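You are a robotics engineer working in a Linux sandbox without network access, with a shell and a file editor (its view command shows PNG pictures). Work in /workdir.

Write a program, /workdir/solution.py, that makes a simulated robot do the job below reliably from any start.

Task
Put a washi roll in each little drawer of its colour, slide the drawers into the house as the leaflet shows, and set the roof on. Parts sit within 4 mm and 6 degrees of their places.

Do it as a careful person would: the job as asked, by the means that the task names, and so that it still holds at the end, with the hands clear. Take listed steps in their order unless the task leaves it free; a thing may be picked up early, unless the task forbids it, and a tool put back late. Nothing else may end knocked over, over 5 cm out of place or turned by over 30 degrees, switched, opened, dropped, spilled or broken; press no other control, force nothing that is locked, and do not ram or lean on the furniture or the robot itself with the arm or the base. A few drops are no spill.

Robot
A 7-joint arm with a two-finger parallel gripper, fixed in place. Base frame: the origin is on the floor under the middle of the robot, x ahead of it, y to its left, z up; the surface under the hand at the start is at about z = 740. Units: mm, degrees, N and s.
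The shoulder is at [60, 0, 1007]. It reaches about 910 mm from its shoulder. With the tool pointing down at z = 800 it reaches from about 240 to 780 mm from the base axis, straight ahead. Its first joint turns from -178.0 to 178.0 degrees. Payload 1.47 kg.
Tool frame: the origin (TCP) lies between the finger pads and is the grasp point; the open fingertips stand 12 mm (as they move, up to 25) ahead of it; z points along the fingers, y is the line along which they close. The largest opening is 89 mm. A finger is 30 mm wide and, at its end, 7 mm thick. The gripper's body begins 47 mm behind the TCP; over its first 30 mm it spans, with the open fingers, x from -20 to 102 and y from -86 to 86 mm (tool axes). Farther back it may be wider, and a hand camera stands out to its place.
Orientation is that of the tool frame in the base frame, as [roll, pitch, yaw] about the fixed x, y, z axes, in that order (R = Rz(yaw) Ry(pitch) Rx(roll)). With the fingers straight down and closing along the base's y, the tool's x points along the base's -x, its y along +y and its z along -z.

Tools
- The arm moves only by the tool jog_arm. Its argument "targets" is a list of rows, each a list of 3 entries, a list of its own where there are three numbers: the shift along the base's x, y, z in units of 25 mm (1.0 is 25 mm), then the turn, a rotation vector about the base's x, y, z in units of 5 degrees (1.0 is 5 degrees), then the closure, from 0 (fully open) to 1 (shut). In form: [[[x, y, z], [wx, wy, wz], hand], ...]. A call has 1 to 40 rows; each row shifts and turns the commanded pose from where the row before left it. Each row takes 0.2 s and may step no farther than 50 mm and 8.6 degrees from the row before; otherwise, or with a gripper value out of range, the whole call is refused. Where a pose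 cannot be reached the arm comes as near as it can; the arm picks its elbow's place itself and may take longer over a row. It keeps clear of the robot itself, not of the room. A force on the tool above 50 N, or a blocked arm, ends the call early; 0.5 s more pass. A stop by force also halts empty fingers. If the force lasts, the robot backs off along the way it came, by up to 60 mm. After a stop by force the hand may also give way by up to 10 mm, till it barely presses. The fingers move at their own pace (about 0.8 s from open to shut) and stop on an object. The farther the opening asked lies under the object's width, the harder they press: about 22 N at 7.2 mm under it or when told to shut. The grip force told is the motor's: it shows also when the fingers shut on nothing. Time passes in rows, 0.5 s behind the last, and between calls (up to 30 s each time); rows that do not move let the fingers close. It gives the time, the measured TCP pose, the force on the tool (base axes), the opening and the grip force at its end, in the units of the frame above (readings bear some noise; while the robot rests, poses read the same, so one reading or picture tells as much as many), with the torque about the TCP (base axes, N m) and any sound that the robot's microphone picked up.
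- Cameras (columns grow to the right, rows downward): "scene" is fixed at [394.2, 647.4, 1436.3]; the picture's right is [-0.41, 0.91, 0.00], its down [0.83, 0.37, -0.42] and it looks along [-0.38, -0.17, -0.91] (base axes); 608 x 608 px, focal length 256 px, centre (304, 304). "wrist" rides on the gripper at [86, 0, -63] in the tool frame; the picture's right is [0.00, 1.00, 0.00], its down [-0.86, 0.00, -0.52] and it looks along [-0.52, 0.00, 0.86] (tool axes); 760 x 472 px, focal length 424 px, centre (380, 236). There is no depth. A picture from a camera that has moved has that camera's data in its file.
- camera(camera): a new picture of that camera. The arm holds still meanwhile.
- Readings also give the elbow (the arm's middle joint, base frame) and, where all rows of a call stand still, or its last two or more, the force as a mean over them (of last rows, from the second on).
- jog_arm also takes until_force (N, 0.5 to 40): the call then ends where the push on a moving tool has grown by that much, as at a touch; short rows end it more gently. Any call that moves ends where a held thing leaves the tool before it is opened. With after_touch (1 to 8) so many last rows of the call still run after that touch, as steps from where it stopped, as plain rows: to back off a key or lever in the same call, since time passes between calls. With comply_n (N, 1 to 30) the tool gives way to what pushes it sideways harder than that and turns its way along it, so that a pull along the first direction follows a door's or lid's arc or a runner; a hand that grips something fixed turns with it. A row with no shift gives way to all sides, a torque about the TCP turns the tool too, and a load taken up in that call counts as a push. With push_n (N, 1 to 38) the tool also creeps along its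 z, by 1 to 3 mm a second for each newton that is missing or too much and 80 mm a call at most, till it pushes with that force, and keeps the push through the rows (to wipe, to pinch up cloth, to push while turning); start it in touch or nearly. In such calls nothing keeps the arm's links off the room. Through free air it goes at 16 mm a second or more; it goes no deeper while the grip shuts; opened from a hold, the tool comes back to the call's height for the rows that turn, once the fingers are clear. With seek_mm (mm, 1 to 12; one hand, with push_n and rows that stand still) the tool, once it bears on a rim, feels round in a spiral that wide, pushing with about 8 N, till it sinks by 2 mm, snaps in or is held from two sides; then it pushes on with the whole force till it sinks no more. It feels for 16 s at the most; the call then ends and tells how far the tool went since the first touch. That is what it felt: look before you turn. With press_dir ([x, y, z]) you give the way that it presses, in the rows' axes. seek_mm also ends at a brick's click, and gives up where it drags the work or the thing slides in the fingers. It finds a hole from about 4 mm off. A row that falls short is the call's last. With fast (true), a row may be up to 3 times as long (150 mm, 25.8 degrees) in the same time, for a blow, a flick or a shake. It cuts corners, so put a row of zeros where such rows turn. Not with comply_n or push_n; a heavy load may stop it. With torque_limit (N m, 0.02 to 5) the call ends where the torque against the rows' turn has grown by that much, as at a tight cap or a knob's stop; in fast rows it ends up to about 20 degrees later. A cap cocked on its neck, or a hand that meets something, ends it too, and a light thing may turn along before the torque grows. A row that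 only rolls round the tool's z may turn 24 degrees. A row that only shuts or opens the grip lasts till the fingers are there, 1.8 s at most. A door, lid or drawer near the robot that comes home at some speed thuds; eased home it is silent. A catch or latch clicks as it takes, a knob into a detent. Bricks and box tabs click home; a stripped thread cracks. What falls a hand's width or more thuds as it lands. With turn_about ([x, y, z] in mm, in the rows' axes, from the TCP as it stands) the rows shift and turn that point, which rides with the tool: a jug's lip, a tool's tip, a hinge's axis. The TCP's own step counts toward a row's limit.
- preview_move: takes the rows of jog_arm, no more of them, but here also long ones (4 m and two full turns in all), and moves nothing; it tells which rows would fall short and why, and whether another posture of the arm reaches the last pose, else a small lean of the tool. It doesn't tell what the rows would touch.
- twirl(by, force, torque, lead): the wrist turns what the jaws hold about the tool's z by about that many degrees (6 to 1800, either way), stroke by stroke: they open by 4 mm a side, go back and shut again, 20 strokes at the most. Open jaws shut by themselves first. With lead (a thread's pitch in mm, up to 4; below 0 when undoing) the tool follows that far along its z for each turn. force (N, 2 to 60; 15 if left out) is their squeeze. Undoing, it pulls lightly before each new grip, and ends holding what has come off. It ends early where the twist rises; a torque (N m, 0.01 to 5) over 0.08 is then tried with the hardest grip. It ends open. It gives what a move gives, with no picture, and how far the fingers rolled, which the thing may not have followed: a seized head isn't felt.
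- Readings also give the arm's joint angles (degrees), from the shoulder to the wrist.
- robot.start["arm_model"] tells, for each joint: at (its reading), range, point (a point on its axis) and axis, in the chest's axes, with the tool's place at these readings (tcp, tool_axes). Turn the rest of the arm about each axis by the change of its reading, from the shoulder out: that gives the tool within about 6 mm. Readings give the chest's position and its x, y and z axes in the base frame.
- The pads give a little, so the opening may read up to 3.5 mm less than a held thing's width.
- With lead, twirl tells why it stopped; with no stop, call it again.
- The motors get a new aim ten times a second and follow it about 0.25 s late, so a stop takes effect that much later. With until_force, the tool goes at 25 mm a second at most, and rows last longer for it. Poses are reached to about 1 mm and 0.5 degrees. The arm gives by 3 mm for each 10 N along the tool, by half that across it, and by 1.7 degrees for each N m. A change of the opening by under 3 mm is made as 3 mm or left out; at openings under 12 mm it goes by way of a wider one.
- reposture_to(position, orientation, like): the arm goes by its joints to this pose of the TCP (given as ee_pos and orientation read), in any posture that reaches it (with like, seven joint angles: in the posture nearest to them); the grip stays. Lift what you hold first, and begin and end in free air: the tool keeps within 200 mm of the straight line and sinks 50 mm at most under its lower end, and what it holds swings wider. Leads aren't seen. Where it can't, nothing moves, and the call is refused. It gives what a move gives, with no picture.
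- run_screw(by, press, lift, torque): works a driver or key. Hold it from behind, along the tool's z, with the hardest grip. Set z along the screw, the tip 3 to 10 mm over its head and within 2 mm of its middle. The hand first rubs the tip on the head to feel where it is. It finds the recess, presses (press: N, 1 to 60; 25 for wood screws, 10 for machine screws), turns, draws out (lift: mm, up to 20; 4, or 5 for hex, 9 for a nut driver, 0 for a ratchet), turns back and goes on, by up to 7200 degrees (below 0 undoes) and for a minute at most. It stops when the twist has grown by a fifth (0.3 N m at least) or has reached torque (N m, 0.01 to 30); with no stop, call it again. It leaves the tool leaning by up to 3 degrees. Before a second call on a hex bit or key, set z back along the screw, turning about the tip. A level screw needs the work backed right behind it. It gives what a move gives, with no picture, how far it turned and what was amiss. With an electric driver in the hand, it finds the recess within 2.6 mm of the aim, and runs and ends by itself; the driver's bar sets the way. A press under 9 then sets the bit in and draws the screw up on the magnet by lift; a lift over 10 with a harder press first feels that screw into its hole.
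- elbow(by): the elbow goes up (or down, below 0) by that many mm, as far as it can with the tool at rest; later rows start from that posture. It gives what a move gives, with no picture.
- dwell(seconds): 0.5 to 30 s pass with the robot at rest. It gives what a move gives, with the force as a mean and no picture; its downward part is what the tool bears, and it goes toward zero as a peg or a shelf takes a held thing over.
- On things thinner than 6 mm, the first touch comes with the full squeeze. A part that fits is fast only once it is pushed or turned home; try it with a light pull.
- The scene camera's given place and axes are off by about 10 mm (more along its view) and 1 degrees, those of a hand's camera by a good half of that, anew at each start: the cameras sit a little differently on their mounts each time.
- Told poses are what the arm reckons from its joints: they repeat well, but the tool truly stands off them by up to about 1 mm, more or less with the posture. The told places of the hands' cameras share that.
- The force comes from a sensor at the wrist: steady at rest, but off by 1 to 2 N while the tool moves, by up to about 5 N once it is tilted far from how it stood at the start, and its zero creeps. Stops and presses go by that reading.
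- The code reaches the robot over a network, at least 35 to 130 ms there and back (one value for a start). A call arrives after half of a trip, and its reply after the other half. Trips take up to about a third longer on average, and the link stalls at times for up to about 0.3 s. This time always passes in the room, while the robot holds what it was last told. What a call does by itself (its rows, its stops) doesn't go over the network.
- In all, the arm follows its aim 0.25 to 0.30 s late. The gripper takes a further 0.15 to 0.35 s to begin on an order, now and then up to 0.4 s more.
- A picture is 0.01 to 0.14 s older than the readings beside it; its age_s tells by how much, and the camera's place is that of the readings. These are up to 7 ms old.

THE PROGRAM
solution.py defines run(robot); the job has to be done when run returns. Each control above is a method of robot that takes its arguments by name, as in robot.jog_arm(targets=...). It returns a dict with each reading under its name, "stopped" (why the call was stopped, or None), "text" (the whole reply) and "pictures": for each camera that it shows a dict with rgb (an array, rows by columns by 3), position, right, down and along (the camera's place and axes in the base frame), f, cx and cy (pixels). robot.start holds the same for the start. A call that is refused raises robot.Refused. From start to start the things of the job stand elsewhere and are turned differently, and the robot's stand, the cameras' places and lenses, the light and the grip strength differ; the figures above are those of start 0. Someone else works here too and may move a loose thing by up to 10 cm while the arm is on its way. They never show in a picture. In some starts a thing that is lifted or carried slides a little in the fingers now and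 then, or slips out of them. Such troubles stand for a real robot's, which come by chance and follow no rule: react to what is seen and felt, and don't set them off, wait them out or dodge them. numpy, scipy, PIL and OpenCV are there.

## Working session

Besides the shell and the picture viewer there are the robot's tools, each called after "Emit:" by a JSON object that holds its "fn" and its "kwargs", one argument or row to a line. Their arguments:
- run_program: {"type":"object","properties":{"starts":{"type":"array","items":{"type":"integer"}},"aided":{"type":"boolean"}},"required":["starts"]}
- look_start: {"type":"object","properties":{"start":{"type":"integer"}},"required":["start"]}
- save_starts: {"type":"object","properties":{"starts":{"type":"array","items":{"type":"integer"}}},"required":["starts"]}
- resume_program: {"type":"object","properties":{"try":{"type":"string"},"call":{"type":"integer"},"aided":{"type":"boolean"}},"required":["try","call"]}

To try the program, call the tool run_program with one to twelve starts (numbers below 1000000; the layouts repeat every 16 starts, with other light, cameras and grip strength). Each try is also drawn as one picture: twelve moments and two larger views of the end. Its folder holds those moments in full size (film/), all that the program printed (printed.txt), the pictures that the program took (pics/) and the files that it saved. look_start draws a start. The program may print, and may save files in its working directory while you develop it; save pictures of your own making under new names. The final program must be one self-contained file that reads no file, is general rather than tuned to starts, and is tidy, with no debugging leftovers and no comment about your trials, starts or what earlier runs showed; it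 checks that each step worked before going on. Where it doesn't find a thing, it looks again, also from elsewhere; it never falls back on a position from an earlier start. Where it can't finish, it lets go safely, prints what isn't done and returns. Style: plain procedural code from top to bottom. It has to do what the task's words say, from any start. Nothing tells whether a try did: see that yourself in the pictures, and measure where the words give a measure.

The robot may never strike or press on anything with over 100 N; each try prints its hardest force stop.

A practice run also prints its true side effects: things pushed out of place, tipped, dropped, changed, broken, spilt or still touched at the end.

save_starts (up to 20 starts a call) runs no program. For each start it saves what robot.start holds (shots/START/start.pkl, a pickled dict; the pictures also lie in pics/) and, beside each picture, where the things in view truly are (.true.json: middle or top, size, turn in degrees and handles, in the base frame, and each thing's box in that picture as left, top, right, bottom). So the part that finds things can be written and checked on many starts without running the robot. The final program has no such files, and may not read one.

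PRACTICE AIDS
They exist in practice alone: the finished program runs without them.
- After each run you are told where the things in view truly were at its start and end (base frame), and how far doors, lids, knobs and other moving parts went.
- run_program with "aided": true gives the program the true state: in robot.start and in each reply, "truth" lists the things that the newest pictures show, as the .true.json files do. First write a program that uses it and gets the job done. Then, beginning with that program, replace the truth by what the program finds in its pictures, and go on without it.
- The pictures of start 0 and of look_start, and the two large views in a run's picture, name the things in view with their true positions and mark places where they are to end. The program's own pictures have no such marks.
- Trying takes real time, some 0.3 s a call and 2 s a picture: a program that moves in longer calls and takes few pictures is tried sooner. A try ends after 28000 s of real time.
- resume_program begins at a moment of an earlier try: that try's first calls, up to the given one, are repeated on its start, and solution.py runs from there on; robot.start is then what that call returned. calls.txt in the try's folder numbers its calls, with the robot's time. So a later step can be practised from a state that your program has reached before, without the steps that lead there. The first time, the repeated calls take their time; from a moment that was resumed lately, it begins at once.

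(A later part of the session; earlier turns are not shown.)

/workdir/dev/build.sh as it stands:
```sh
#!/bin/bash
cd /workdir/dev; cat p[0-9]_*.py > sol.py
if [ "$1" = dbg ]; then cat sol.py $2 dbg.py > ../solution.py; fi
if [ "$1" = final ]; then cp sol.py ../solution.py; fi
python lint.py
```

```bash
cd /workdir/dev && cat p7_job.py
```

```text
# ---------------------------------------------------------------- rolls into drawers

def drop_poses(rig, drawer, seat):
    """Tool poses that hold a roll over the drawer's middle, with the fingers just above its rim."""
    height = 24 - at(inv(seat), oblong(15, 24, tips_ahead(30)))[:, 2].min()
    poses = [raised(drawer["pose"] @ shift(0, 0, 2) @ turn(yaw * Z) @ inv(seat), height - 2) for yaw in range(0, 360, 20)]
    return easiest(rig, poses, 38, drawer, *borne_by(rig["things"], rig["hand"]))


def nearest_turn(rig, tools):
    return min(tools, key=lambda tool: norm(turn_of(inv(rig["hand"]["pose"]) @ tool)))


def fill(rig, drawer, roll):
    """Puts the roll into the drawer."""
    pick(rig, roll, ROLL_GRASPS, lambda seat: drop_poses(rig, drawer, seat))
    for _ in range(4):
        find(rig, drawer)
        planned = drawer["pose"]
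        require(travel(rig, *[raised(tool, 40) for tool in drop_poses(rig, drawer, roll["seat"])], down=40) is not None,
                f"the {name_of(drawer)} can't be reached with its roll")
        check_hold(rig, roll)
        if drawer["seen"] and not has_moved(drawer, planned, 8) and (tools := drop_poses(rig, drawer, roll["seat"])):
            break
    else:
        require(False, f"the {name_of(drawer)} doesn't show where it should")
    require(glide(rig, nearest_turn(rig, tools), step=10, until_force=6), "the roll met something above its drawer")
    let_go(rig, roll)
    attach(roll, drawer, drawer["pose"] @ shift(0, 0, 2))
    glide(rig, raised(rig["hand"]["pose"], 50))
    look(rig)
    if not roll["seen"] and roll["parent"] is drawer:
        lose(roll, rig["things"])
    require(roll["seen"], f"the {name_of(roll)} doesn't show in its drawer")


def empty_drawers(rig):
    return [thing for thing in rig["things"] if thing["kind"] == "drawer"
            and not any(roll["colour"] == thing["colour"] for roll in borne_by(rig["things"], thing))]


def fill_next(rig):
    """Fills the drawer that has the shortest way from a roll of its colour."""
    pairs = [(drawer, roll) for drawer in empty_drawers(rig) for roll in loose(rig, "roll")
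             if roll["colour"] == drawer["colour"] and not borne_by(rig["things"], drawer)]
    require(pairs, "a roll lies in a drawer of another colour")
    pairs.sort(key=lambda pair: norm(middle(pair[0]) - middle(pair[1])) + 100 * pair[1]["picks"])
    for drawer, roll in pairs:
        if rank_grasps(rig, roll, ROLL_GRASPS, lambda seat: drop_poses(rig, drawer, seat)):
            fill(rig, drawer, roll)
            return
    drawer, roll = pairs[0]
    make_room(rig, [drawer if rank_grasps(rig, roll, ROLL_GRASPS, lambda seat: True) else roll])


# ---------------------------------------------------------------- drawers into the house

AT_THE_DOOR = (-8, 2, 8)
DEPTH = 20.0
FLUSH = 2.2


def sill_of(rig, cell):
    """The frame at the middle of a cell's sill, with y into the house."""
    return rig["house"]["pose"] @ shift((cell[1] - 1) * CELL_PITCH[0], HOUSE_FACE, CELL_FLOOR + cell[0] * CELL_PITCH[1])


def entering(depth, clear=0.0, tilt=0.0):
    """A drawer's pose in a sill's frame: it is this deep inside and this far clear of the sill and
    of one wall, and it is tilted so that the lower corner by that wall leads."""
    slant = turn(0.6 * tilt * Z) @ turn(tilt * X)
    return shift(21 - 0.7 * clear, min(depth, 0), clear) @ slant @ shift(-21, max(depth, 0) - 25, 0)


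def can_enter(rig, drawer, cell, seat):
    """Whether there is reach and room to bring the drawer into the cell when it is held so."""
    left_out = with_contents(rig, drawer)
    others = boxes_but(rig["things"], *left_out, *with_contents(rig, rig["house"]))
    poses = [sill_of(rig, cell) @ entering(*stage) for stage in (AT_THE_DOOR, (2, 0, 8), (-20,), (DEPTH,))]
    return all(awkwardness(rig, pose @ inv(seat), 47, *left_out) < np.inf and gap(boxes_of(drawer, pose), others) > 4
               for pose in poses)


def cells_in_reach(rig, pose):
    """Whether a drawer could be brought into each open cell if the house stood so, with no parts in the way."""
    house = dict(rig["house"], pose=pose)
    bare = dict(rig, house=house, things=[rig["leaflet"], house])
    return all(any(can_enter(bare, {"kind": "drawer"}, cell, grasp["seat"]) for grasp in FRONT_GRASPS)
               for cell in rig["pattern"] if cell not in rig["cells"])


def shift_house(rig):
    """Draws the house over the table, by as little as will do, to where the arm can get at its cells."""
    house, here = rig["house"], rig["house"]["pose"]
    others = boxes_but(rig["things"], *with_contents(rig, house))
    steps = range(-105, 106, 15)
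    moves = sorted(itertools.product(steps, steps, (0, 10, -10, 20, -20)), key=lambda move: norm(np.multiply(move, (1, 1, 1.5))))
    poses = (shift(x, y, 0) @ here @ turn(yaw * Z) for x, y, yaw in moves)
    handy = (pose for pose in poses if over_table(rig, pose[:3, 3], 30) and cells_in_reach(rig, pose @ shift(0, -15, 0))
             and cells_in_reach(rig, pose) and all(gap(boxes_of(house, on), others) > 4 for on in straight(here, pose, 15)))
    goal = next(itertools.islice(handy, 5 * house["moves"], None), None)
    if goal is None:
        make_room(rig, [house])
        return
    grip(rig, house, HOUSE_GRASPS, lambda seat: easiest(rig, [goal @ inv(seat)], 62, *with_contents(rig, house)))
    house["moves"] += 1
    seat = inv(rig["hand"]["pose"]) @ house["pose"]
    glide(rig, raised(goal @ inv(seat), 1), step=4, until_force=7)
    set_fingers(rig, rig["width"] + 9)
    house.update(pose=raised(rig["hand"]["pose"] @ seat, -1), distance=np.inf)
    glide(rig, raised(rig["hand"]["pose"], 50))
    face_cell(rig, (1, 1), 250)


def measure_house(rig, view):
    """Fits the house to a picture that shows a part of it; false if it doesn't fit."""
    house = rig["house"]
    if house["pose"] is None:
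        return False
    fitted = max((fit(view, house, boxes_but(rig["things"], house), SPREAD["house"], (*wide, 7, 5, 3, 2, 1.5))
                  for wide in ((), (16, 12, 9))), key=lambda t: t["support"])
    if fitted["support"] > 0.55:
        house["pose"] = fitted["pose"]
        follow(rig["things"])
    return fitted["support"] > 0.55


def house_stands(rig, within):
    """Takes a picture; false if it doesn't show the house within so many mm of where it was."""
    house, planned, load = rig["house"], rig["house"]["pose"], load_of(rig)
    rig["view"] = check_hold(rig, load) if load else look(rig)
    if measure_house(rig, rig["view"]):
        return not has_moved(house, planned, within)
    if house["pose"] is not None:
        lose(house, rig["things"])
    return False


def approach(rig, drawer, cell):
    """Brings the held drawer before its cell. It hides the house there, so that is measured from above first."""
    house = rig["house"]
    find(rig, house)
    side = cell[1] - 1 or np.sign(at(inv(house["pose"]), middle(drawer))[0])
    lookouts = [house["pose"] @ shift(x, HOUSE_FACE - 45, z) @ inv(drawer["seat"])
                for x, z in ((70 * side, 85), (-70 * side, 85), (0, 115))]
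    require(can_enter(rig, drawer, cell, drawer["seat"]) and travel(rig, *lookouts) is not None,
            "the house can't be reached with the drawer")
    if not house_stands(rig, 8) or not can_enter(rig, drawer, cell, drawer["seat"]):
        return False
    door = sill_of(rig, cell) @ entering(*AT_THE_DOOR) @ inv(drawer["seat"])
    glide(rig, raised(door, (rig["hand"]["pose"] - door)[2, 3]))
    require(glide(rig, door, step=10, until_force=6), "the drawer met something in front of the house")
    check_hold(rig, drawer)
    return house["pose"] is not None


def enter(rig, drawer, cell):
    """Sets the drawer's leading corner on the sill and slides it in, bearing lightly on the cell's
    floor: against the ceiling it would lift the house. False if it is drawn back instead."""
    sill, zero = sill_of(rig, cell), np.array(rig["reply"]["mean force"])

    def move(*stages, step=3):
        glide(rig, *[sill @ entering(*stage) @ inv(drawer["seat"]) for stage in stages], step=step)
        return rig["reply"]["mean force"] - zero

    def depth_past(frame):
        return at(inv(frame), middle(drawer))[1] + 25

    depth, touched = 0, False
    if norm(move((-3, 2, 8), (2, 2, 8))) < 0.7:
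        for _ in range(4):
            sill = raised(sill, -0.6)
            if touched := move((2, 0, 8))[2] > 0.45:
                break
    if touched:
        sill = raised(sill, at(inv(sill) @ drawer["pose"], [21, 23, 0])[2] - 0.4)
        borne = move((7, 0, 5), (13, 0, 0))[2]
        for goes_left in (2, 1, 0):
            depth = depth_past(sill_of(rig, cell)) if measure_house(rig, take_view(rig)) else depth
            if depth < 8 or depth > DEPTH - 2.5 or not goes_left:
                break
            sill = sill @ shift(0, depth_past(sill) - depth, -0.7 if borne < -0.3 else 0.5 if borne > 2 else 0)
            borne = move((depth + 0.5,), (DEPTH,))[2]
    return depth > 11 or move((-14, 0.5, 2), step=5)[2] < -0.8


def slide_in(rig, drawer, cell):
    """Brings the drawer part way into the cell and lets it go there."""
    house = rig["house"]
    pick(rig, drawer, FRONT_GRASPS, lambda seat: can_enter(rig, drawer, cell, seat))
    require(any(approach(rig, drawer, cell) and enter(rig, drawer, cell) for _ in range(6)),
            f"the {name_of(drawer)} doesn't go into its cell")
    rig["begun"] = drawer, cell
    let_go(rig, drawer)
    attach(drawer, house, drawer["pose"])
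    glide(rig, shift(-32 * house["pose"][:3, 1]) @ rig["hand"]["pose"], step=10)


def stands_out(rig, cell):
    """How far the cell's drawer stands out in the last picture, going by the lower edge of its
    front, or None if it doesn't show."""
    view, depths = rig["view"], np.arange(-3, 45, 0.5)
    strips = [[[[x, -out, side * z] for x in (-18, -15, -12, -9, 9, 12, 15, 18) for z in (0.7, 1.5, 2.5)]
               for out in depths] for side in (1, -1)]
    mask = coloured(view, rig["pattern"][cell]).astype(np.float32)
    above, below = sample(mask, pixels(view, at(sill_of(rig, cell), strips))).mean(2)
    return depths[np.argmax(above - below)] if max(above - below) > 0.55 else None


def face_cell(rig, cell, distance=210):
    """Takes a picture of the cell from in front and above, and measures the house in it."""
    house = rig["house"]
    for _ in range(3):
        find(rig, house)
        front = at(sill_of(rig, cell), [0, -5, 5])
        poses = [aimed_at(front, yaw_of(house["pose"]) - 90 + aside, pitch, distance)
                 for aside in (0, 20, -20) for pitch in (-12, -6, 0, 6, 12)]
        require(travel(rig, *poses) is not None, "the house's front can't be looked at")
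        if house_stands(rig, 25):
            return
    require(False, "the house doesn't show where it should")


def push_home(rig, drawer, cell):
    """Pushes the drawer by its knob, with shut fingers, till a picture shows it flush. It droops
    while it stands out, so the fingers rise as they push, or it would jam."""
    house = rig["house"]
    for _ in range(4):
        face_cell(rig, cell)
        out = stands_out(rig, cell)
        if out is None:
            rig["begun"] = None
            if drawer["parent"] is house:
                lose(drawer, rig["things"])
        require(out is not None, f"the {name_of(drawer)} isn't in its cell")
        attach(drawer, house, sill_of(rig, cell) @ shift(0, 25 - out, 0))
        if out < FLUSH:
            rig["begun"], rig["cells"][cell] = None, drawer
            return
        droop = min(1.3 * (out + 11) / (50 - out) - 0.3, 5.5)
        start, *push = (sill_of(rig, cell) @ shift(0, -11 - y, 6 - z) @ pointing_down(-90) @ shift(15, 0, -tips_ahead(0))
                        for y, z in ((out + 6, droop), (out + 1, droop), (0.8 * out, 0), (0.2, 0)))
        set_fingers(rig, 0)
        require(travel(rig, raised(start, 25)) is not None, "there is no room to push the drawer")
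        if glide(rig, start, step=10, until_force=6):
            glide(rig, *push, step=4, until_force=8)
        attach(drawer, house, sill_of(rig, cell) @ shift(0, 25, 0))
        glide(rig, shift(-12 * house["pose"][:3, 1]) @ rig["hand"]["pose"])
    require(False, f"the {name_of(drawer)} doesn't go home")


def stow_next(rig):
    """Slides a drawer into the lowest row that has an open cell, the nearest drawer first."""
    open_cells = [cell for cell in sorted(rig["pattern"]) if cell not in rig["cells"]]
    pairs = [(drawer, cell) for cell in open_cells if cell[0] == open_cells[0][0]
             for drawer in loose(rig, "drawer") if drawer["colour"] == rig["pattern"][cell]]
    pairs.sort(key=lambda pair: norm(middle(pair[0]) - forecourt(rig)[0, :3, 3]) + 100 * pair[0]["picks"])
    for drawer, cell in pairs:
        if rank_grasps(rig, drawer, FRONT_GRASPS, lambda seat: can_enter(rig, drawer, cell, seat)):
            slide_in(rig, drawer, cell)
            return
    blockers = [thing for thing in loose(rig, "drawer") + [rig["roof"]] if gap(boxes_of(thing), forecourt(rig)) < 0]
    make_room(rig, [drawer for drawer, _ in pairs], blockers)


def check_cells(rig):
    """Looks whether all drawers are still flush; one that isn't counts as only begun."""
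    face_cell(rig, (1, 1), 250)
    for cell in rig["cells"]:
        out = stands_out(rig, cell)
        if out is None or out > FLUSH + 1:
            rig["begun"] = rig["cells"].pop(cell), cell
            require(False, f"the {name_of(rig['begun'][0])} doesn't show flush in its cell")


# ---------------------------------------------------------------- the roof

def roof_poses(rig, seat):
    poses = [rig["house"]["pose"] @ shift(0, 0, HOUSE_TOP) @ turn(yaw * Z) @ inv(seat) for yaw in (0, 180)]
    return easiest(rig, poses, 66, *with_contents(rig, rig["roof"]))


def lower_roof(rig, place):
    """Lowers the held roof on to its place. Where it lands on the block that its socket should
    take, it is lifted and tried a little to the side; false if it never drops."""
    roof = rig["roof"]
    glide(rig, raised(place, 25) @ inv(roof["seat"]), step=15)
    for r, angle in [(0, 0)] + [(r, angle) for r in (2, 4) for angle in range(90, 450, 120 // r)]:
        check_hold(rig, roof)
        goal = shift(at(turn(angle * Z), r * X)) @ place @ inv(roof["seat"])
        glide(rig, raised(goal, 14), step=5)
        require(not glide(rig, raised(goal, -7), step=2, until_force=8), "there is no house under the roof")
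        if (rig["hand"]["pose"] - goal)[2, 3] < 4.8:
            return True
        glide(rig, raised(rig["hand"]["pose"], 7), step=4)
    return False


def set_roof(rig):
    """Sets the roof on. It hides what is under it, so the house is measured from beside it."""
    roof, house = rig["roof"], rig["house"]
    if not rank_grasps(rig, roof, ROOF_GRASPS, lambda seat: roof_poses(rig, seat)):
        make_room(rig, [roof])
        return
    pick(rig, roof, ROOF_GRASPS, lambda seat: roof_poses(rig, seat))
    for _ in range(4):
        find(rig, house)
        beside = [shift(side * house["pose"][:3, 1] + 30 * Z) @ tool
                  for side in (-115, 115, -85, 85) for tool in roof_poses(rig, roof["seat"])]
        require(travel(rig, *beside) is not None, "the house can't be reached with the roof")
        if house_stands(rig, 10) and roof_poses(rig, roof["seat"]):
            break
    else:
        require(False, "the house doesn't show beside the roof")
    require(lower_roof(rig, nearest_turn(rig, roof_poses(rig, roof["seat"])) @ roof["seat"]),
            "the roof doesn't come to sit on the house")
    let_go(rig, roof)
    glide(rig, raised(rig["hand"]["pose"], 70))
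    face_cell(rig, (2, 1), 270)
    require(roof["seen"], "the roof doesn't show on the house")
    seat = inv(house["pose"]) @ roof["pose"]
    require(norm(seat[:3, 3] - (HOUSE_TOP - 1.5) * Z) < 4 and lean_of(seat) < 3 and abs(wrap(2 * yaw_of(seat))) < 8,
            "the roof doesn't sit true")
    attach(roof, house, roof["pose"])


# ---------------------------------------------------------------- the job

def recover(rig):
    """Takes the hand up out of the way, and sets down what it holds."""
    if load_of(rig) is None and gripping(rig):
        set_fingers(rig, rig["reply"]["opening"] + 9)
    if rig["hand"]["pose"][2, 3] < CRUISE:
        glide(rig, raised(rig["hand"]["pose"], 15 if load_of(rig) else 50), step=12)
    if load_of(rig):
        put_down(rig, load_of(rig))


def take_next_step(rig):
    """Does the one thing that is due as matters stand."""
    lost = [thing for thing in rig["things"] if thing["pose"] is None and thing["parent"] is None]
    if "table" not in rig:
        learn_the_table(rig)
    elif rig["begun"]:
        push_home(rig, *rig["begun"])
    elif lost:
        find(rig, lost[0])
    elif empty_drawers(rig):
        look_at(rig, middle(rig["house"]), 330)
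        if all(thing["pose"] is not None for thing in rig["things"]):
            fill_next(rig)
    elif not cells_in_reach(rig, rig["house"]["pose"]):
        shift_house(rig)
    elif len(rig["cells"]) < 9:
        stow_next(rig)
    else:
        check_cells(rig)
        if rig["roof"]["pose"] is not None:
            set_roof(rig)


def run(robot):
    things = list_things()
    rig = {"robot": robot, "things": things, "leaflet": things[0], "house": things[1], "roof": things[2], "hand": {},
           "aim": np.eye(4), "closure": 0.0, "mount": np.eye(4), "pattern": None, "cells": {}, "begun": None}
    note(rig, robot.start)
    work(rig)


def work(rig):
    troubles = []
    while not troubles or troubles.count(max(troubles)) < 8 and len(troubles) < 40:
        try:
            recover(rig)
            while rig["roof"]["parent"] is not rig["house"]:
                take_next_step(rig)
            print("Done: the drawers are filled and in the house, and the roof is on.")
            return
        except (RuntimeError, rig["robot"].Refused) as trouble:
            print(f"Trouble: {trouble}.")
            troubles.append(len(rig["cells"]) - len(empty_drawers(rig)))
    with contextlib.suppress(RuntimeError, rig["robot"].Refused):
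        recover(rig)
    print(f"Not done: {len(empty_drawers(rig))} drawers lack their rolls, {9 - len(rig['cells'])} aren't in the house,"
          " and the roof isn't on.")
```

```bash
cd /workdir/dev && cat dbg.py && cat mk.py && cat v.py && ./build.sh dbg
```

```text
# ======== DEBUG
import pickle, sys, time
_n = [0]; _log = []
_take_view, _update, _note = take_view, update_things, note
_rig = {}
def take_view(rig):
    v = _take_view(rig)
    r = _rig["r"]; f = sys._getframe(1); names = []
    while f and f.f_code.co_name != "run" and len(names) < 4: names.append(f"{f.f_code.co_name}:{f.f_lineno}"); f = f.f_back
    p = dict(r["pictures"]["wrist"]); p["rgb"] = cv2.imencode(".png", p["rgb"])[1]
    ix = {id(t): k for k, t in enumerate(rig["things"])}
    snap = lambda: [dict(t, parent=None if t["parent"] is None else ix.get(id(t["parent"]), -1)) for t in rig["things"]]
    _log.append(dict(pic=p, tool=rig["hand"]["pose"], mount=rig["mount"], told=v["told"], fingers=v["fingers"], where=names, truth=r.get("truth"), before=snap(), rig={k: rig[k] for k in ("closure", "width") if k in rig},
                     clock=rig["reply"]["clock"], opening=rig["reply"]["opening"], force=rig["reply"]["force"], joints=rig["reply"]["joint angles"]))
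    _rig["snap"] = snap
    return v
def update_things(view, things):
    _update(view, things); _log[-1]["after"] = _rig["snap"]()
_events = []
def note(rig, reply):
    _note(rig, reply)
    if reply.get("stopped") and not (sys._getframe(3).f_code.co_name == "glide" and sys._getframe(5).f_code.co_name in ("lower_roof", "put_down", "run") and "force on" in reply["stopped"]):
        f = sys._getframe(2); names = []
        while f and len(names) < 2:
            if f.f_code.co_name not in ("glide", "g", "pass_through"): names.append(f"{f.f_code.co_name}:{f.f_lineno}")
            f = f.f_back
        print("STOP", len(_log), reply["stopped"][15:50], reply["force"], *names)
_require = require
def require(condition, trouble):
    if not condition: print(f"[{len(_log)}]", end=" ")
    _require(condition, trouble)
def _trace(name, text):
    f = globals()[name]
    def g(*a, **k):
        n = len(_log); r = f(*a, **k); t = text(r, *a)
        if t: open("trace.txt", "a").write(f"{n}-{len(_log)} {name} {t}\n")
        return r
    globals()[name] = g
_trace("fill", lambda r, rig, d, roll: f"{d['colour']} {roll['seat'][:3, 3].round(1)}")
_trace("slide_in", lambda r, rig, d, cell: f"{d['colour']} {cell}")
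_trace("enter", lambda r, rig, *a: f"{r} {rig['house']['pose'][:3, 3].round(1)} {yaw_of(rig['house']['pose']):.1f}")
_pass = pass_through
def pass_through(rig, poses, **kw):
    j = rig["reply"]["joint angles"]; r = _pass(rig, poses, **kw)
    if not r and not rig["reply"]["stopped"]:
        open("trace.txt", "a").write(f"{len(_log)} SHORT {sys._getframe(1).f_code.co_name} {j} {arm_coordinates(poses[0]).round()} -> {arm_coordinates(poses[-1]).round()} at {arm_coordinates(rig['hand']['pose']).round()} {rig['reply']['joint angles']} {rig['reply']['text'][:330]!r}\n")
    return r
_glide = glide
def glide(rig, *goals, **kw):
    r = _glide(rig, *goals, **kw); f = sys._getframe(1)
    if f.f_code.co_name == "move":
        g = f.f_locals; o = f.f_back.f_locals; S = sill_of(rig, o["cell"]); P = inv(S) @ g["drawer"]["pose"]; G = entering(*g["stages"][-1]); p = [0, 25 - max(g["stages"][-1][0], 0), 0]
        open("trace.txt", "a").write(f"   {g['stages'][-1]} dz {(g['sill'] - S)[2, 3]:.2f} err {(at(P, p) - at(G, p)).round(1)} {turn_of(inv(G) @ P).round(1)} f {(S[:3, :3].T @ (rig['reply']['mean force'] - g['zero'])).round(1)}\n")
    return r
_trace("house_stands", lambda r, rig, w: f"{r} {w} " + ("None" if rig['house']['pose'] is None else f"{rig['house']['pose'][:3, 3].round(1)} {yaw_of(rig['house']['pose']):.1f}"))
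_trace("stands_out", lambda r, rig, cell: f"{cell} {r}")
_straighten = straighten
def straighten(rig, limit):
    j = rig['reply']['joint angles']; t = rig['reply']['clock']; _straighten(rig, limit)
    if t != rig['reply']['clock']: open("trace.txt", "a").write(f"{len(_log)} straighten {limit} {load_of(rig) is not None} {np.round(j[:3])} {np.round(rig['reply']['joint angles'][:3])}\n")
_trace("lower_roof", lambda r, rig, p: f"{r}")
_trace("shift_house", lambda r, rig: f"{rig['house']['pose'][:3, 3].round(1)} {yaw_of(rig['house']['pose']):.1f}")
_trace("put_down", lambda r, rig, t: name_of(t))
_trace("lose", lambda r, t, things: f"{name_of(t)} {t['last'] is not None and t['last'][:3, 3].round()}")
_trace("set_roof", lambda r, rig: f"{rig['roof']['seat'] is not None and rig['roof']['seat'][:3, 3].round(1)}")
_run = run
class _Robot:
    def __init__(s, r): s.r = r; s.start = r.start
    def __getattr__(s, k): return getattr(s.r, k)
    def camera(s, **kw):
        _rig["r"] = s.r.camera(**kw); return _rig["r"]
    def preview_move(s, **kw):
        r = s.r.preview_move(**kw)
        if "every row" not in r["text"]:
            g = sys._getframe(1).f_locals
            if "goal" not in g: return r
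            open("previews.txt", "a").write(f"{len(_log)} {arm_coordinates(g['rig']['hand']['pose']).round()} {g['rig']['reply']['joint angles']} -> {arm_coordinates(g['goal']).round()} n={len(kw['targets'])} {r['text'][:400]}\n")
        return r
def run(robot):
    t0 = time.time(); np.set_printoptions(suppress=True, linewidth=200)
    try: _run(_Robot(robot))
    except Exception:
        import traceback; print("CRASH", "".join(traceback.format_exc().split("During handling")[-1].splitlines(True)[-7:]))
    finally:
        pickle.dump(_log, open("log.pkl", "wb")); print("pictures", len(_log), "real", round(time.time() - t0))
"""mk.py RUN PIC [body.py]: writes x_res.py that restores the state at that picture; prints the call number"""
from v import *; import base64, zlib
run,i=sys.argv[1],int(sys.argv[2]); L=load(run); l=L[i]; d=sorted(glob.glob(f'/workdir/runs/*{run}'))[-1]
calls=[int(x.split()[0]) for x in open(d+'/calls.txt') if x.strip().endswith('camera')]
k=max(n for n,x in enumerate(L) if x['where'][1].startswith('survey') and any('learn_the' in w for w in x['where'])); T=state(L[k])
flat=[t for t in T[3:] if lean_of(t['pose'])<6]
S=dict(things=l.get('after',l['before']),mount=l['mount'],camera=inv(l['tool'])@l['told'],middle=bearing(middle(T[1])),
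  places=[(a["pose"]+b["pose"])[:3,3]/2 for a,b in itertools.combinations_with_replacement(flat,2) if a["kind"]==b["kind"]],
  table=cv2.convexHull(np.float32([t["pose"][:2,3] for t in T])),opening=l['opening'],extra=l.get('rig',{}))
open('x_res.py','w').write(f'''
def restore(robot):
    import base64, zlib, pickle
    S = pickle.loads(zlib.decompress(base64.b64decode({base64.b64encode(zlib.compress(pickle.dumps(S)))!r})))
    things = S.pop("things"); hand = {{}}
    for t in things: t["parent"] = None if t["parent"] is None else hand if t["parent"] < 0 else things[t["parent"]]
    rig = {{"robot": robot, "things": things, "leaflet": things[0], "house": things[1], "roof": things[2], "hand": hand, "aim": np.eye(4), "begun": None, "cells": {{}},
           "pattern": {{(r, c): dict(t="teal", y="yellow", p="pink")[row[c]] for r, row in enumerate(("typ", "ypt", "pty")) for c in range(3)}}}}
    extra = S.pop("extra"); opening = S.pop("opening"); rig.update(S); load = load_of(rig)
    rig["width"] = load and dict(roll=30, roof=57.2, drawer=42 if opening < 45 else 50)[load["kind"]]
    rig["closure"] = 1 - (rig["width"] - SQUEEZE[load["kind"]] if load else opening) / WIDEST
    rig.update(extra)
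    for t in things:
        if t["kind"] == "drawer" and t["parent"] is things[1]:
            cell = min(rig["pattern"], key=lambda c: norm((inv(sill_of(rig, c)) @ t["pose"])[[0, 2], 3]))
            if (inv(sill_of(rig, cell)) @ t["pose"])[1, 3] > 22.7: rig["cells"][cell] = t
            else: rig["begun"] = t, cell
    note(rig, robot.jog_arm(targets=[[[0, 0, 0], [0, 0, 0], rig["closure"]]] * 2))
    return rig
'''+(open(sys.argv[3]).read() if len(sys.argv)>3 else '''
def run(robot):
    work(restore(robot))
'''))
print(d.split('/')[-1],'call',calls[i])
"""v.py RUN [list | i j k ... | a-b] [sc=] [nc=] [crop=x0,y0,x1,y1]"""
from data import *; import sys
from sol import *
np.set_printoptions(linewidth=200,suppress=True,precision=1)
def load(run):
    d=sorted(glob.glob(f'/workdir/runs/*{run}'))[-1]; return pickle.load(open(d+'/log.pkl','rb'))
def view_of(l):
    return make_view(dict(l['pic'],rgb=cv2.imdecode(l['pic']['rgb'],1)),l['told'] if 'told' in l else camera_pose(l['pic']),l['mount'],l.get('fingers',l['tool']@finger_boxes(l['opening']+3.5)))
def state(l,key='after'):
    T=[dict(t) for t in l.get(key,l['before'])]; hand={'pose':l['tool']}
    for t in T: t['parent']=None if t['parent'] is None else hand if t['parent']<0 else T[t['parent']]
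    return T
def overlay(l,sc=1,marks=True):
    v=view_of(l); im=cv2.resize(cv2.imdecode(l['pic']['rgb'],1),None,fx=sc,fy=sc,interpolation=cv2.INTER_CUBIC if sc>=1 else cv2.INTER_AREA); T=state(l)
    for t in T:
        if t['pose'] is None or not marks: continue
        o=boxes_but(T,t,*borne_by(T,t))
        if t['kind']=='roll' and t['parent'] is not None and t['parent'].get('kind')=='drawer': t=dict(t,kind='core'); o=t['parent']['pose']@WALLS
        P,n,off,f=match_edges(v,t,o,2)
        for uv,oo,ff in zip(pixels(v,P),off,f):
            cv2.circle(im,tuple(np.round(((uv+.5)*sc-.5)*8).astype(int)),7,(0,255,0) if ff and abs(oo)<0.8 else (255,0,255),-1,cv2.LINE_AA,3)
    return im
if __name__=='__main__':
    L=load(sys.argv[1]); opt=dict(a.split('=') for a in sys.argv[2:] if '=' in a); ids=[]
    for a in sys.argv[2:]:
        if '=' in a or a=='list': continue
        ids+=range(int(a.split('-')[0]),min(len(L),int(a.split('-')[1])+1)) if '-' in a else [int(a)]
    if 'list' in sys.argv:
        for i in ids or range(len(L)):
            l=L[i]; print(i,l['clock'],'<'.join(l['where']),arm_coordinates(l['tool']).round().astype(int),'o',l['opening'],'f',l['force'])
    else:
        sc=float(opt.get('sc',0.6)); ims=[]
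        for i in ids:
            im=overlay(L[i],sc,opt.get('marks','1')=='1')
            if 'crop' in opt: x0,y0,x1,y1=(int(int(c)*sc) for c in opt['crop'].split(',')); im=im[y0:y1,x0:x1].copy()
            cv2.putText(im,str(i)+' '+([w for w in L[i]['where'][1:] if w[:2]!='g:']+['-'])[0].split(':')[0],(4,16),0,0.55,(255,0,0),2); ims.append(im)
        save('t.png',ims,min(len(ims),int(opt.get('nc',3))))
```

Emit:
{"fn": "run_program", "kwargs": {
  "starts": [74,75,76,77,78,79,83,85]
}}

```text
start 74: the program ran to its end; ended at 1062 s after 638 calls; force stops 0; side effects: none; picture: runs/029_start74/film.png
truly, at the start (base frame, mm): drawer house middle [179.0, 518.0, 789.0], turned -152.0 degrees; teal matchbox tray middle [-176.0, 373.0, 757.0], turned -94.0 degrees; teal washi roll middle [469.0, 344.0, 753.0], turned -154.0 degrees; yellow matchbox tray middle [32.0, 464.0, 757.0], turned -9.0 degrees; pink matchbox tray middle [-65.0, 566.0, 757.0], turned 63.0 degrees; pink washi roll middle [477.0, 427.0, 753.0], turned 142.0 degrees; yellow matchbox tray middle [-237.0, 470.0, 756.0], turned -177.0 degrees; pink matchbox tray middle [-143.0, 590.0, 757.0], turned -4.0 degrees; teal matchbox tray middle [30.0, 622.0, 757.0], turned -174.0 degrees; teal washi roll middle [388.0, 643.0, 751.0], turned -104.0 degrees; pink matchbox tray middle [-80.0, 471.0, 757.0], turned -55.0 degrees; pink washi roll middle [369.0, 478.0, 751.0], turned -114.0 degrees; teal matchbox tray middle [6.0, 373.0, 757.0], turned 131.0 degrees; yellow matchbox tray middle [-150.0, 495.0, 757.0], turned -4.0 degrees; yellow washi roll middle [389.0, 566.0, 753.0], turned 118.0 degrees; card roof middle [473.0, 577.0, 772.0], turned 83.0 degrees
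truly, at the end (base frame, mm): drawer house middle [183.0, 514.0, 789.0], turned -152.0 degrees; teal matchbox tray middle [179.0, 521.0, 815.0], turned -152.0 degrees; yellow matchbox tray middle [179.0, 520.0, 765.0], turned -152.0 degrees; pink matchbox tray middle [139.0, 499.0, 765.0], turned -152.0 degrees; yellow matchbox tray middle [139.0, 499.0, 815.0], turned -152.0 degrees; pink matchbox tray middle [179.0, 520.0, 790.0], turned -152.0 degrees; teal matchbox tray middle [220.0, 541.0, 765.0], turned -152.0 degrees; pink matchbox tray middle [219.0, 541.0, 815.0], turned -152.0 degrees; teal matchbox tray middle [139.0, 499.0, 790.0], turned -152.0 degrees; teal washi roll middle [183.0, 515.0, 814.0], turned -141.0 degrees; yellow matchbox tray middle [219.0, 541.0, 790.0], turned -152.0 degrees; card roof middle [183.0, 515.0, 856.0], turned 28.0 degrees; drawer house leaflet middle [261.0, 817.0, 873.0], turned -10.0 degrees; drawer house parts board middle [-90.0, 492.0, 743.0], turned -4.0 degrees
[17] Trouble: the teal roll isn't where it was.
STOP 63 14: the arm was blocked (arm near t [-0.8, 0.0, 0.0] head_for:831 travel:861
[63] Trouble: the arm was stopped on its way.
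[105] Trouble: something is in the way.
[117] Trouble: the house can't be reached with the drawer.
Done: the drawers are filled and in the house, and the roof is on.
pictures 171 real 989

start 75: the program ran to its end; ended at 1150 s after 660 calls; force stops 0; side effects: none; picture: runs/029_start75/film.png
truly, at the start (base frame, mm): drawer house middle [430.0, -101.0, 789.0], turned -13.0 degrees; teal matchbox tray middle [514.0, 310.0, 757.0], turned -93.0 degrees; teal washi roll middle [246.0, -439.0, 752.0], turned 155.0 degrees; yellow matchbox tray middle [431.0, 40.0, 755.0], turned 54.0 degrees; yellow washi roll middle [414.0, -353.0, 753.0], turned 42.0 degrees; pink matchbox tray middle [492.0, 170.0, 757.0], turned -90.0 degrees; pink washi roll middle [301.0, -494.0, 753.0], turned 4.0 degrees; yellow matchbox tray middle [271.0, 278.0, 757.0], turned -127.0 degrees; yellow washi roll middle [347.0, -538.0, 753.0], turned -173.0 degrees; pink matchbox tray middle [492.0, 250.0, 757.0], turned -90.0 degrees; pink washi roll middle [492.0, -370.0, 753.0], turned -96.0 degrees; teal matchbox tray middle [538.0, 41.0, 756.0], turned -48.0 degrees; teal washi roll middle [526.0, -264.0, 751.0], turned -4.0 degrees; pink matchbox tray middle [398.0, 152.0, 757.0], turned 90.0 degrees; pink washi roll middle [363.0, -450.0, 753.0], turned -116.0 degrees; teal matchbox tray middle [262.0, 145.0, 757.0], turned 77.0 degrees
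truly, at the end (base frame, mm): drawer house middle [432.0, -93.0, 789.0], turned -15.0 degrees; teal matchbox tray middle [431.0, -99.0, 815.0], turned -15.0 degrees; yellow matchbox tray middle [431.0, -99.0, 765.0], turned -15.0 degrees; pink matchbox tray middle [430.0, -99.0, 790.0], turned -15.0 degrees; yellow matchbox tray middle [474.0, -111.0, 815.0], turned -15.0 degrees; pink matchbox tray middle [387.0, -88.0, 815.0], turned -15.0 degrees; teal matchbox tray middle [387.0, -88.0, 765.0], turned -14.0 degrees; pink matchbox tray middle [474.0, -110.0, 765.0], turned -15.0 degrees; teal matchbox tray middle [474.0, -111.0, 790.0], turned -15.0 degrees; yellow matchbox tray middle [387.0, -88.0, 790.0], turned -14.0 degrees; card roof middle [433.0, -93.0, 856.0], turned -15.0 degrees; drawer house parts board middle [403.0, -417.0, 743.0], turned -88.0 degrees; drawer house leaflet middle [732.0, -128.0, 873.0], turned -83.0 degrees
[31] Trouble: the yellow roll isn't where it was.
[64] Trouble: the pink roll slipped out of the fingers.
[120] Trouble: the teal drawer isn't where it was.
[148] Trouble: the yellow drawer isn't where it was.
[158] Trouble: the yellow drawer isn't where it was.
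Done: the drawers are filled and in the house, and the roof is on.
pictures 174 real 1097

start 76: the program ran to its end; ended at 1278 s after 816 calls; force stops 0; side effects: none; picture: runs/029_start76/film.png
truly, at the start (base frame, mm): drawer house middle [198.0, 451.0, 789.0], turned 48.0 degrees; teal matchbox tray middle [-262.0, 290.0, 756.0], turned 10.0 degrees; teal washi roll middle [555.0, 497.0, 753.0], turned 92.0 degrees; yellow matchbox tray middle [-112.0, 306.0, 757.0], turned 45.0 degrees; yellow washi roll middle [328.0, 609.0, 752.0], turned 150.0 degrees; pink matchbox tray middle [-125.0, 543.0, 757.0], turned 1.0 degrees; pink washi roll middle [323.0, 464.0, 753.0], turned 78.0 degrees; yellow matchbox tray middle [-291.0, 384.0, 756.0], turned -11.0 degrees; yellow washi roll middle [314.0, 533.0, 753.0], turned -88.0 degrees; pink matchbox tray middle [-205.0, 542.0, 757.0], turned 1.0 degrees; pink washi roll middle [513.0, 303.0, 752.0], turned 84.0 degrees; teal matchbox tray middle [-20.0, 548.0, 757.0], turned 68.0 degrees; teal washi roll middle [529.0, 396.0, 753.0], turned 105.0 degrees; pink matchbox tray middle [-124.0, 448.0, 757.0], turned 1.0 degrees; pink washi roll middle [454.0, 334.0, 753.0], turned -95.0 degrees; teal matchbox tray middle [2.0, 352.0, 756.0], turned -3.0 degrees
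truly, at the end (base frame, mm): drawer house middle [189.0, 458.0, 789.0], turned 50.0 degrees; teal matchbox tray middle [194.0, 454.0, 815.0], turned 50.0 degrees; yellow matchbox tray middle [195.0, 454.0, 765.0], turned 50.0 degrees; pink matchbox tray middle [223.0, 489.0, 765.0], turned 50.0 degrees; yellow matchbox tray middle [223.0, 488.0, 815.0], turned 50.0 degrees; pink matchbox tray middle [195.0, 454.0, 790.0], turned 49.0 degrees; teal matchbox tray middle [223.0, 489.0, 790.0], turned 49.0 degrees; pink matchbox tray middle [166.0, 420.0, 815.0], turned 49.0 degrees; teal matchbox tray middle [165.0, 420.0, 765.0], turned 50.0 degrees; yellow matchbox tray middle [165.0, 419.0, 790.0], turned 50.0 degrees; card roof middle [189.0, 459.0, 856.0], turned -131.0 degrees; drawer house parts board middle [441.0, 457.0, 743.0], turned 2.0 degrees; drawer house leaflet middle [148.0, 751.0, 873.0], turned -2.0 degrees
[87] Trouble: the pink drawer can't be taken as it lies.
[135] Trouble: the house can't be reached with the drawer.
[163] Trouble: the roof doesn't sit true.
Done: the drawers are filled and in the house, and the roof is on.
pictures 170 real 1502

start 77: the program ran to its end; ended at 1055 s after 586 calls; force stops 0; side effects: none; picture: runs/029_start77/film.png
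truly, at the start (base frame, mm): drawer house middle [186.0, 488.0, 789.0], turned 59.0 degrees; teal matchbox tray middle [-211.0, 408.0, 756.0], turned -21.0 degrees; teal washi roll middle [405.0, 503.0, 753.0], turned 105.0 degrees; yellow matchbox tray middle [-32.0, 315.0, 757.0], turned 48.0 degrees; yellow washi roll middle [566.0, 289.0, 751.0], turned -150.0 degrees; pink matchbox tray middle [-50.0, 551.0, 757.0], turned 3.0 degrees; pink washi roll middle [403.0, 291.0, 751.0], turned 153.0 degrees; yellow matchbox tray middle [-130.0, 356.0, 757.0], turned -172.0 degrees; yellow washi roll middle [342.0, 406.0, 753.0], turned -60.0 degrees; pink washi roll middle [585.0, 375.0, 753.0], turned -61.0 degrees; teal matchbox tray middle [28.0, 521.0, 757.0], turned -55.0 degrees; teal washi roll middle [346.0, 341.0, 753.0], turned 161.0 degrees; pink matchbox tray middle [-45.0, 457.0, 757.0], turned 3.0 degrees; pink washi roll middle [609.0, 448.0, 753.0], turned -106.0 degrees; teal matchbox tray middle [30.0, 406.0, 757.0], turned -97.0 degrees; teal washi roll middle [410.0, 388.0, 753.0], turned 72.0 degrees
truly, at the end (base frame, mm): drawer house middle [177.0, 491.0, 789.0], turned 62.0 degrees; teal matchbox tray middle [184.0, 487.0, 815.0], turned 62.0 degrees; yellow matchbox tray middle [183.0, 487.0, 765.0], turned 62.0 degrees; pink matchbox tray middle [184.0, 487.0, 790.0], turned 62.0 degrees; yellow matchbox tray middle [162.0, 447.0, 790.0], turned 62.0 degrees; pink matchbox tray middle [163.0, 447.0, 815.0], turned 62.0 degrees; teal matchbox tray middle [204.0, 527.0, 790.0], turned 62.0 degrees; pink matchbox tray middle [204.0, 527.0, 765.0], turned 62.0 degrees; teal matchbox tray middle [163.0, 447.0, 765.0], turned 62.0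 degrees; yellow matchbox tray middle [204.0, 527.0, 815.0], turned 62.0 degrees; card roof middle [177.0, 490.0, 856.0], turned 62.0 degrees; drawer house parts board middle [465.0, 449.0, 743.0], turned -1.0 degrees; drawer house leaflet middle [229.0, 794.0, 873.0], turned 8.0 degrees; drawer house parts board middle [-65.0, 456.0, 743.0], turned 3.0 degrees
Done: the drawers are filled and in the house, and the roof is on.
pictures 154 real 1006

start 78: the program ran to its end; ended at 1210 s after 796 calls; force stops 0; side effects: none; picture: runs/029_start78/film.png
truly, at the start (base frame, mm): drawer house middle [200.0, 473.0, 789.0], turned 168.0 degrees; teal washi roll middle [578.0, 319.0, 753.0], turned 30.0 degrees; yellow matchbox tray middle [-39.0, 510.0, 757.0], turned -173.0 degrees; yellow washi roll middle [478.0, 288.0, 751.0], turned 178.0 degrees; pink matchbox tray middle [-120.0, 543.0, 757.0], turned 0.0 degrees; pink washi roll middle [505.0, 573.0, 753.0], turned -45.0 degrees; yellow washi roll middle [354.0, 423.0, 753.0], turned -33.0 degrees; pink washi roll middle [362.0, 345.0, 753.0], turned 78.0 degrees; teal matchbox tray middle [-17.0, 600.0, 757.0], turned -70.0 degrees; teal washi roll middle [583.0, 430.0, 753.0], turned -116.0 degrees; pink washi roll middle [559.0, 497.0, 753.0], turned 154.0 degrees; teal washi roll middle [420.0, 389.0, 753.0], turned -162.0 degrees; yellow washi roll middle [337.0, 291.0, 752.0], turned 170.0 degrees; card roof middle [389.0, 564.0, 772.0], turned -142.0 degrees; drawer house parts board middle [456.0, 446.0, 743.0], turned -1.0 degrees
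truly, at the end (base frame, mm): drawer house middle [199.0, 458.0, 789.0], turned 171.0 degrees; teal matchbox tray middle [200.0, 464.0, 815.0], turned 171.0 degrees; yellow matchbox tray middle [200.0, 464.0, 765.0], turned 171.0 degrees; pink matchbox tray middle [201.0, 465.0, 790.0], turned 171.0 degrees; yellow matchbox tray middle [245.0, 457.0, 790.0], turned 171.0 degrees; pink matchbox tray middle [245.0, 457.0, 815.0], turned 171.0 degrees; teal matchbox tray middle [245.0, 459.0, 765.0], turned 172.0 degrees; pink matchbox tray middle [156.0, 471.0, 765.0], turned 171.0 degrees; teal matchbox tray middle [156.0, 471.0, 790.0], turned 171.0 degrees; yellow matchbox tray middle [156.0, 471.0, 815.0], turned 172.0 degrees; card roof middle [199.0, 457.0, 856.0], turned 171.0 degrees; drawer house leaflet middle [171.0, 774.0, 873.0], turned -4.0 degrees; drawer house parts board middle [456.0, 446.0, 743.0], turned -1.0 degrees; drawer house parts board middle [-140.0, 448.0, 743.0], turned 0.0 degrees
truly, parts that move: carton front wall turns from 90 (shut) to 0 (open) degrees: 0 at the start, 0 to 0 on the way, 0 at the end
[61] Trouble: the pink roll slipped out of the fingers.
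[72] Trouble: the teal roll slipped out of the fingers.
[78] Trouble: the teal roll doesn't sit right in the fingers.
[84] Trouble: the teal roll slipped out of the fingers.
[177] Trouble: the roof doesn't sit right in the fingers.
Done: the drawers are filled and in the house, and the roof is on.
pictures 188 real 1208

start 79: the program ran to its end; ended at 1098 s after 656 calls; force stops 0; side effects: none; picture: runs/029_start79/film.png
truly, at the start (base frame, mm): drawer house middle [434.0, 486.0, 789.0], turned 178.0 degrees; teal matchbox tray middle [84.0, 542.0, 756.0], turned 29.0 degrees; teal washi roll middle [731.0, 110.0, 753.0], turned -34.0 degrees; yellow matchbox tray middle [289.0, 520.0, 757.0], turned -140.0 degrees; yellow washi roll middle [630.0, 48.0, 753.0], turned 31.0 degrees; pink matchbox tray middle [298.0, 681.0, 757.0], turned -45.0 degrees; pink washi roll middle [710.0, 177.0, 753.0], turned -48.0 degrees; yellow matchbox tray middle [82.0, 677.0, 757.0], turned -133.0 degrees; yellow washi roll middle [522.0, 182.0, 753.0], turned -119.0 degrees; pink matchbox tray middle [241.0, 737.0, 757.0], turned -45.0 degrees; pink washi roll middle [640.0, 363.0, 753.0], turned -145.0 degrees; teal matchbox tray middle [376.0, 633.0, 757.0], turned 177.0 degrees; teal washi roll middle [534.0, 319.0, 751.0], turned 124.0 degrees; pink matchbox tray middle [231.0, 613.0, 757.0], turned -45.0 degrees; pink washi roll middle [579.0, 279.0, 753.0], turned 123.0 degrees; teal matchbox tray middle [198.0, 490.0, 757.0], turned 116.0 degrees
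truly, at the end (base frame, mm): drawer house middle [407.0, 446.0, 789.0], turned -163.0 degrees; teal matchbox tray middle [362.0, 439.0, 790.0], turned -163.0 degrees; yellow matchbox tray middle [405.0, 453.0, 765.0], turned -163.0 degrees; pink matchbox tray middle [405.0, 453.0, 790.0], turned -163.0 degrees; yellow matchbox tray middle [363.0, 439.0, 815.0], turned -163.0 degrees; pink matchbox tray middle [449.0, 465.0, 815.0], turned -163.0 degrees; teal matchbox tray middle [404.0, 454.0, 815.0], turned -163.0 degrees; teal washi roll middle [405.0, 450.0, 814.0], turned -3.0 degrees; pink matchbox tray middle [362.0, 440.0, 765.0], turned -163.0 degrees; teal matchbox tray middle [449.0, 466.0, 765.0], turned -163.0 degrees; yellow matchbox tray middle [448.0, 466.0, 790.0], turned -163.0 degrees; card roof middle [407.0, 445.0, 856.0], turned 17.0 degrees; drawer house parts board middle [217.0, 628.0, 743.0], turned -45.0 degrees; drawer house leaflet middle [618.0, 672.0, 873.0], turned -48.0 degrees
[60] Trouble: the teal roll slipped out of the fingers.
[170] Trouble: something is in the way.
Done: the drawers are filled and in the house, and the roof is on.
pictures 177 real 1008

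start 83: the program ran to its end; ended at 1054 s after 637 calls; force stops 0; side effects: none; picture: runs/029_start83/film.png
truly, at the start (base frame, mm): drawer house middle [110.0, 574.0, 789.0], turned -78.0 degrees; teal matchbox tray middle [-247.0, 415.0, 757.0], turned -45.0 degrees; teal washi roll middle [319.0, 417.0, 753.0], turned 90.0 degrees; yellow matchbox tray middle [-26.0, 602.0, 757.0], turned 72.0 degrees; yellow washi roll middle [311.0, 549.0, 751.0], turned -143.0 degrees; pink matchbox tray middle [-126.0, 636.0, 757.0], turned -94.0 degrees; pink washi roll middle [588.0, 615.0, 753.0], turned 117.0 degrees; yellow matchbox tray middle [-156.0, 452.0, 757.0], turned 164.0 degrees; yellow washi roll middle [377.0, 410.0, 753.0], turned -124.0 degrees; pink matchbox tray middle [-225.0, 639.0, 757.0], turned -35.0 degrees; pink washi roll middle [568.0, 485.0, 753.0], turned 9.0 degrees; teal matchbox tray middle [6.0, 699.0, 756.0], turned 134.0 degrees; teal washi roll middle [337.0, 614.0, 753.0], turned 93.0 degrees; pink matchbox tray middle [-116.0, 564.0, 757.0], turned 1.0 degrees; pink washi roll middle [587.0, 423.0, 753.0], turned -77.0 degrees; teal matchbox tray middle [-35.0, 415.0, 757.0], turned 75.0 degrees
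truly, at the end (base frame, mm): drawer house middle [118.0, 576.0, 789.0], turned -79.0 degrees; teal matchbox tray middle [120.0, 531.0, 790.0], turned -79.0 degrees; yellow matchbox tray middle [103.0, 619.0, 790.0], turned -79.0 degrees; pink matchbox tray middle [111.0, 575.0, 790.0], turned -79.0 degrees; yellow matchbox tray middle [112.0, 575.0, 765.0], turned -79.0 degrees; pink matchbox tray middle [103.0, 619.0, 815.0], turned -79.0 degrees; teal matchbox tray middle [112.0, 575.0, 815.0], turned -79.0 degrees; pink matchbox tray middle [120.0, 531.0, 765.0], turned -79.0 degrees; teal matchbox tray middle [103.0, 619.0, 765.0], turned -79.0 degrees; yellow matchbox tray middle [121.0, 531.0, 815.0], turned -79.0 degrees; card roof middle [119.0, 576.0, 856.0], turned -79.0 degrees; drawer house parts board middle [-136.0, 564.0, 743.0], turned 1.0 degrees; drawer house leaflet middle [167.0, 885.0, 873.0], turned 4.0 degrees
[39] Trouble: something is in the way.
[61] Trouble: the yellow roll slipped out of the fingers.
Done: the drawers are filled and in the house, and the roof is on.
pictures 172 real 969

start 85: the program ran to its end; ended at 1091 s after 628 calls; force stops 0; side effects: none; picture: runs/029_start85/film.png
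truly, at the start (base frame, mm): drawer house middle [430.0, -243.0, 789.0], turned 73.0 degrees; teal matchbox tray middle [427.0, -2.0, 757.0], turned -22.0 degrees; teal washi roll middle [258.0, -381.0, 751.0], turned 140.0 degrees; yellow matchbox tray middle [431.0, 244.0, 755.0], turned -171.0 degrees; yellow washi roll middle [422.0, -537.0, 753.0], turned -169.0 degrees; pink matchbox tray middle [492.0, 74.0, 757.0], turned -90.0 degrees; pink washi roll middle [442.0, -631.0, 753.0], turned 162.0 degrees; yellow matchbox tray middle [260.0, 107.0, 757.0], turned -124.0 degrees; yellow washi roll middle [249.0, -445.0, 751.0], turned 127.0 degrees; pink matchbox tray middle [492.0, 154.0, 757.0], turned -90.0 degrees; pink washi roll middle [245.0, -603.0, 753.0], turned 65.0 degrees; teal matchbox tray middle [534.0, -12.0, 757.0], turned -84.0 degrees; teal washi roll middle [378.0, -357.0, 753.0], turned 167.0 degrees; pink matchbox tray middle [397.0, 74.0, 757.0], turned -90.0 degrees; pink washi roll middle [342.0, -467.0, 753.0], turned 18.0 degrees; teal matchbox tray middle [312.0, -35.0, 757.0], turned -40.0 degrees
truly, at the end (base frame, mm): drawer house middle [416.0, -239.0, 789.0], turned 74.0 degrees; teal matchbox tray middle [435.0, -198.0, 790.0], turned 74.0 degrees; yellow matchbox tray middle [435.0, -198.0, 815.0], turned 74.0 degrees; pink matchbox tray middle [435.0, -198.0, 765.0], turned 74.0 degrees; yellow matchbox tray middle [410.0, -284.0, 790.0], turned 73.0 degrees; pink matchbox tray middle [409.0, -284.0, 815.0], turned 74.0 degrees; teal matchbox tray middle [411.0, -284.0, 765.0], turned 74.0 degrees; pink matchbox tray middle [422.0, -241.0, 790.0], turned 74.0 degrees; teal matchbox tray middle [422.0, -241.0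, 815.0], turned 74.0 degrees; yellow matchbox tray middle [422.0, -241.0, 765.0], turned 74.0 degrees; card roof middle [416.0, -240.0, 856.0], turned 74.0 degrees; drawer house leaflet middle [736.0, -166.0, 873.0], turned -84.0 degrees; drawer house parts board middle [404.0, -500.0, 743.0], turned -96.0 degrees; drawer house parts board middle [398.0, 94.0, 743.0], turned -90.0 degrees
[61] Trouble: the yellow roll isn't where it was.
Done: the drawers are filled and in the house, and the roof is on.
pictures 166 real 1025
```

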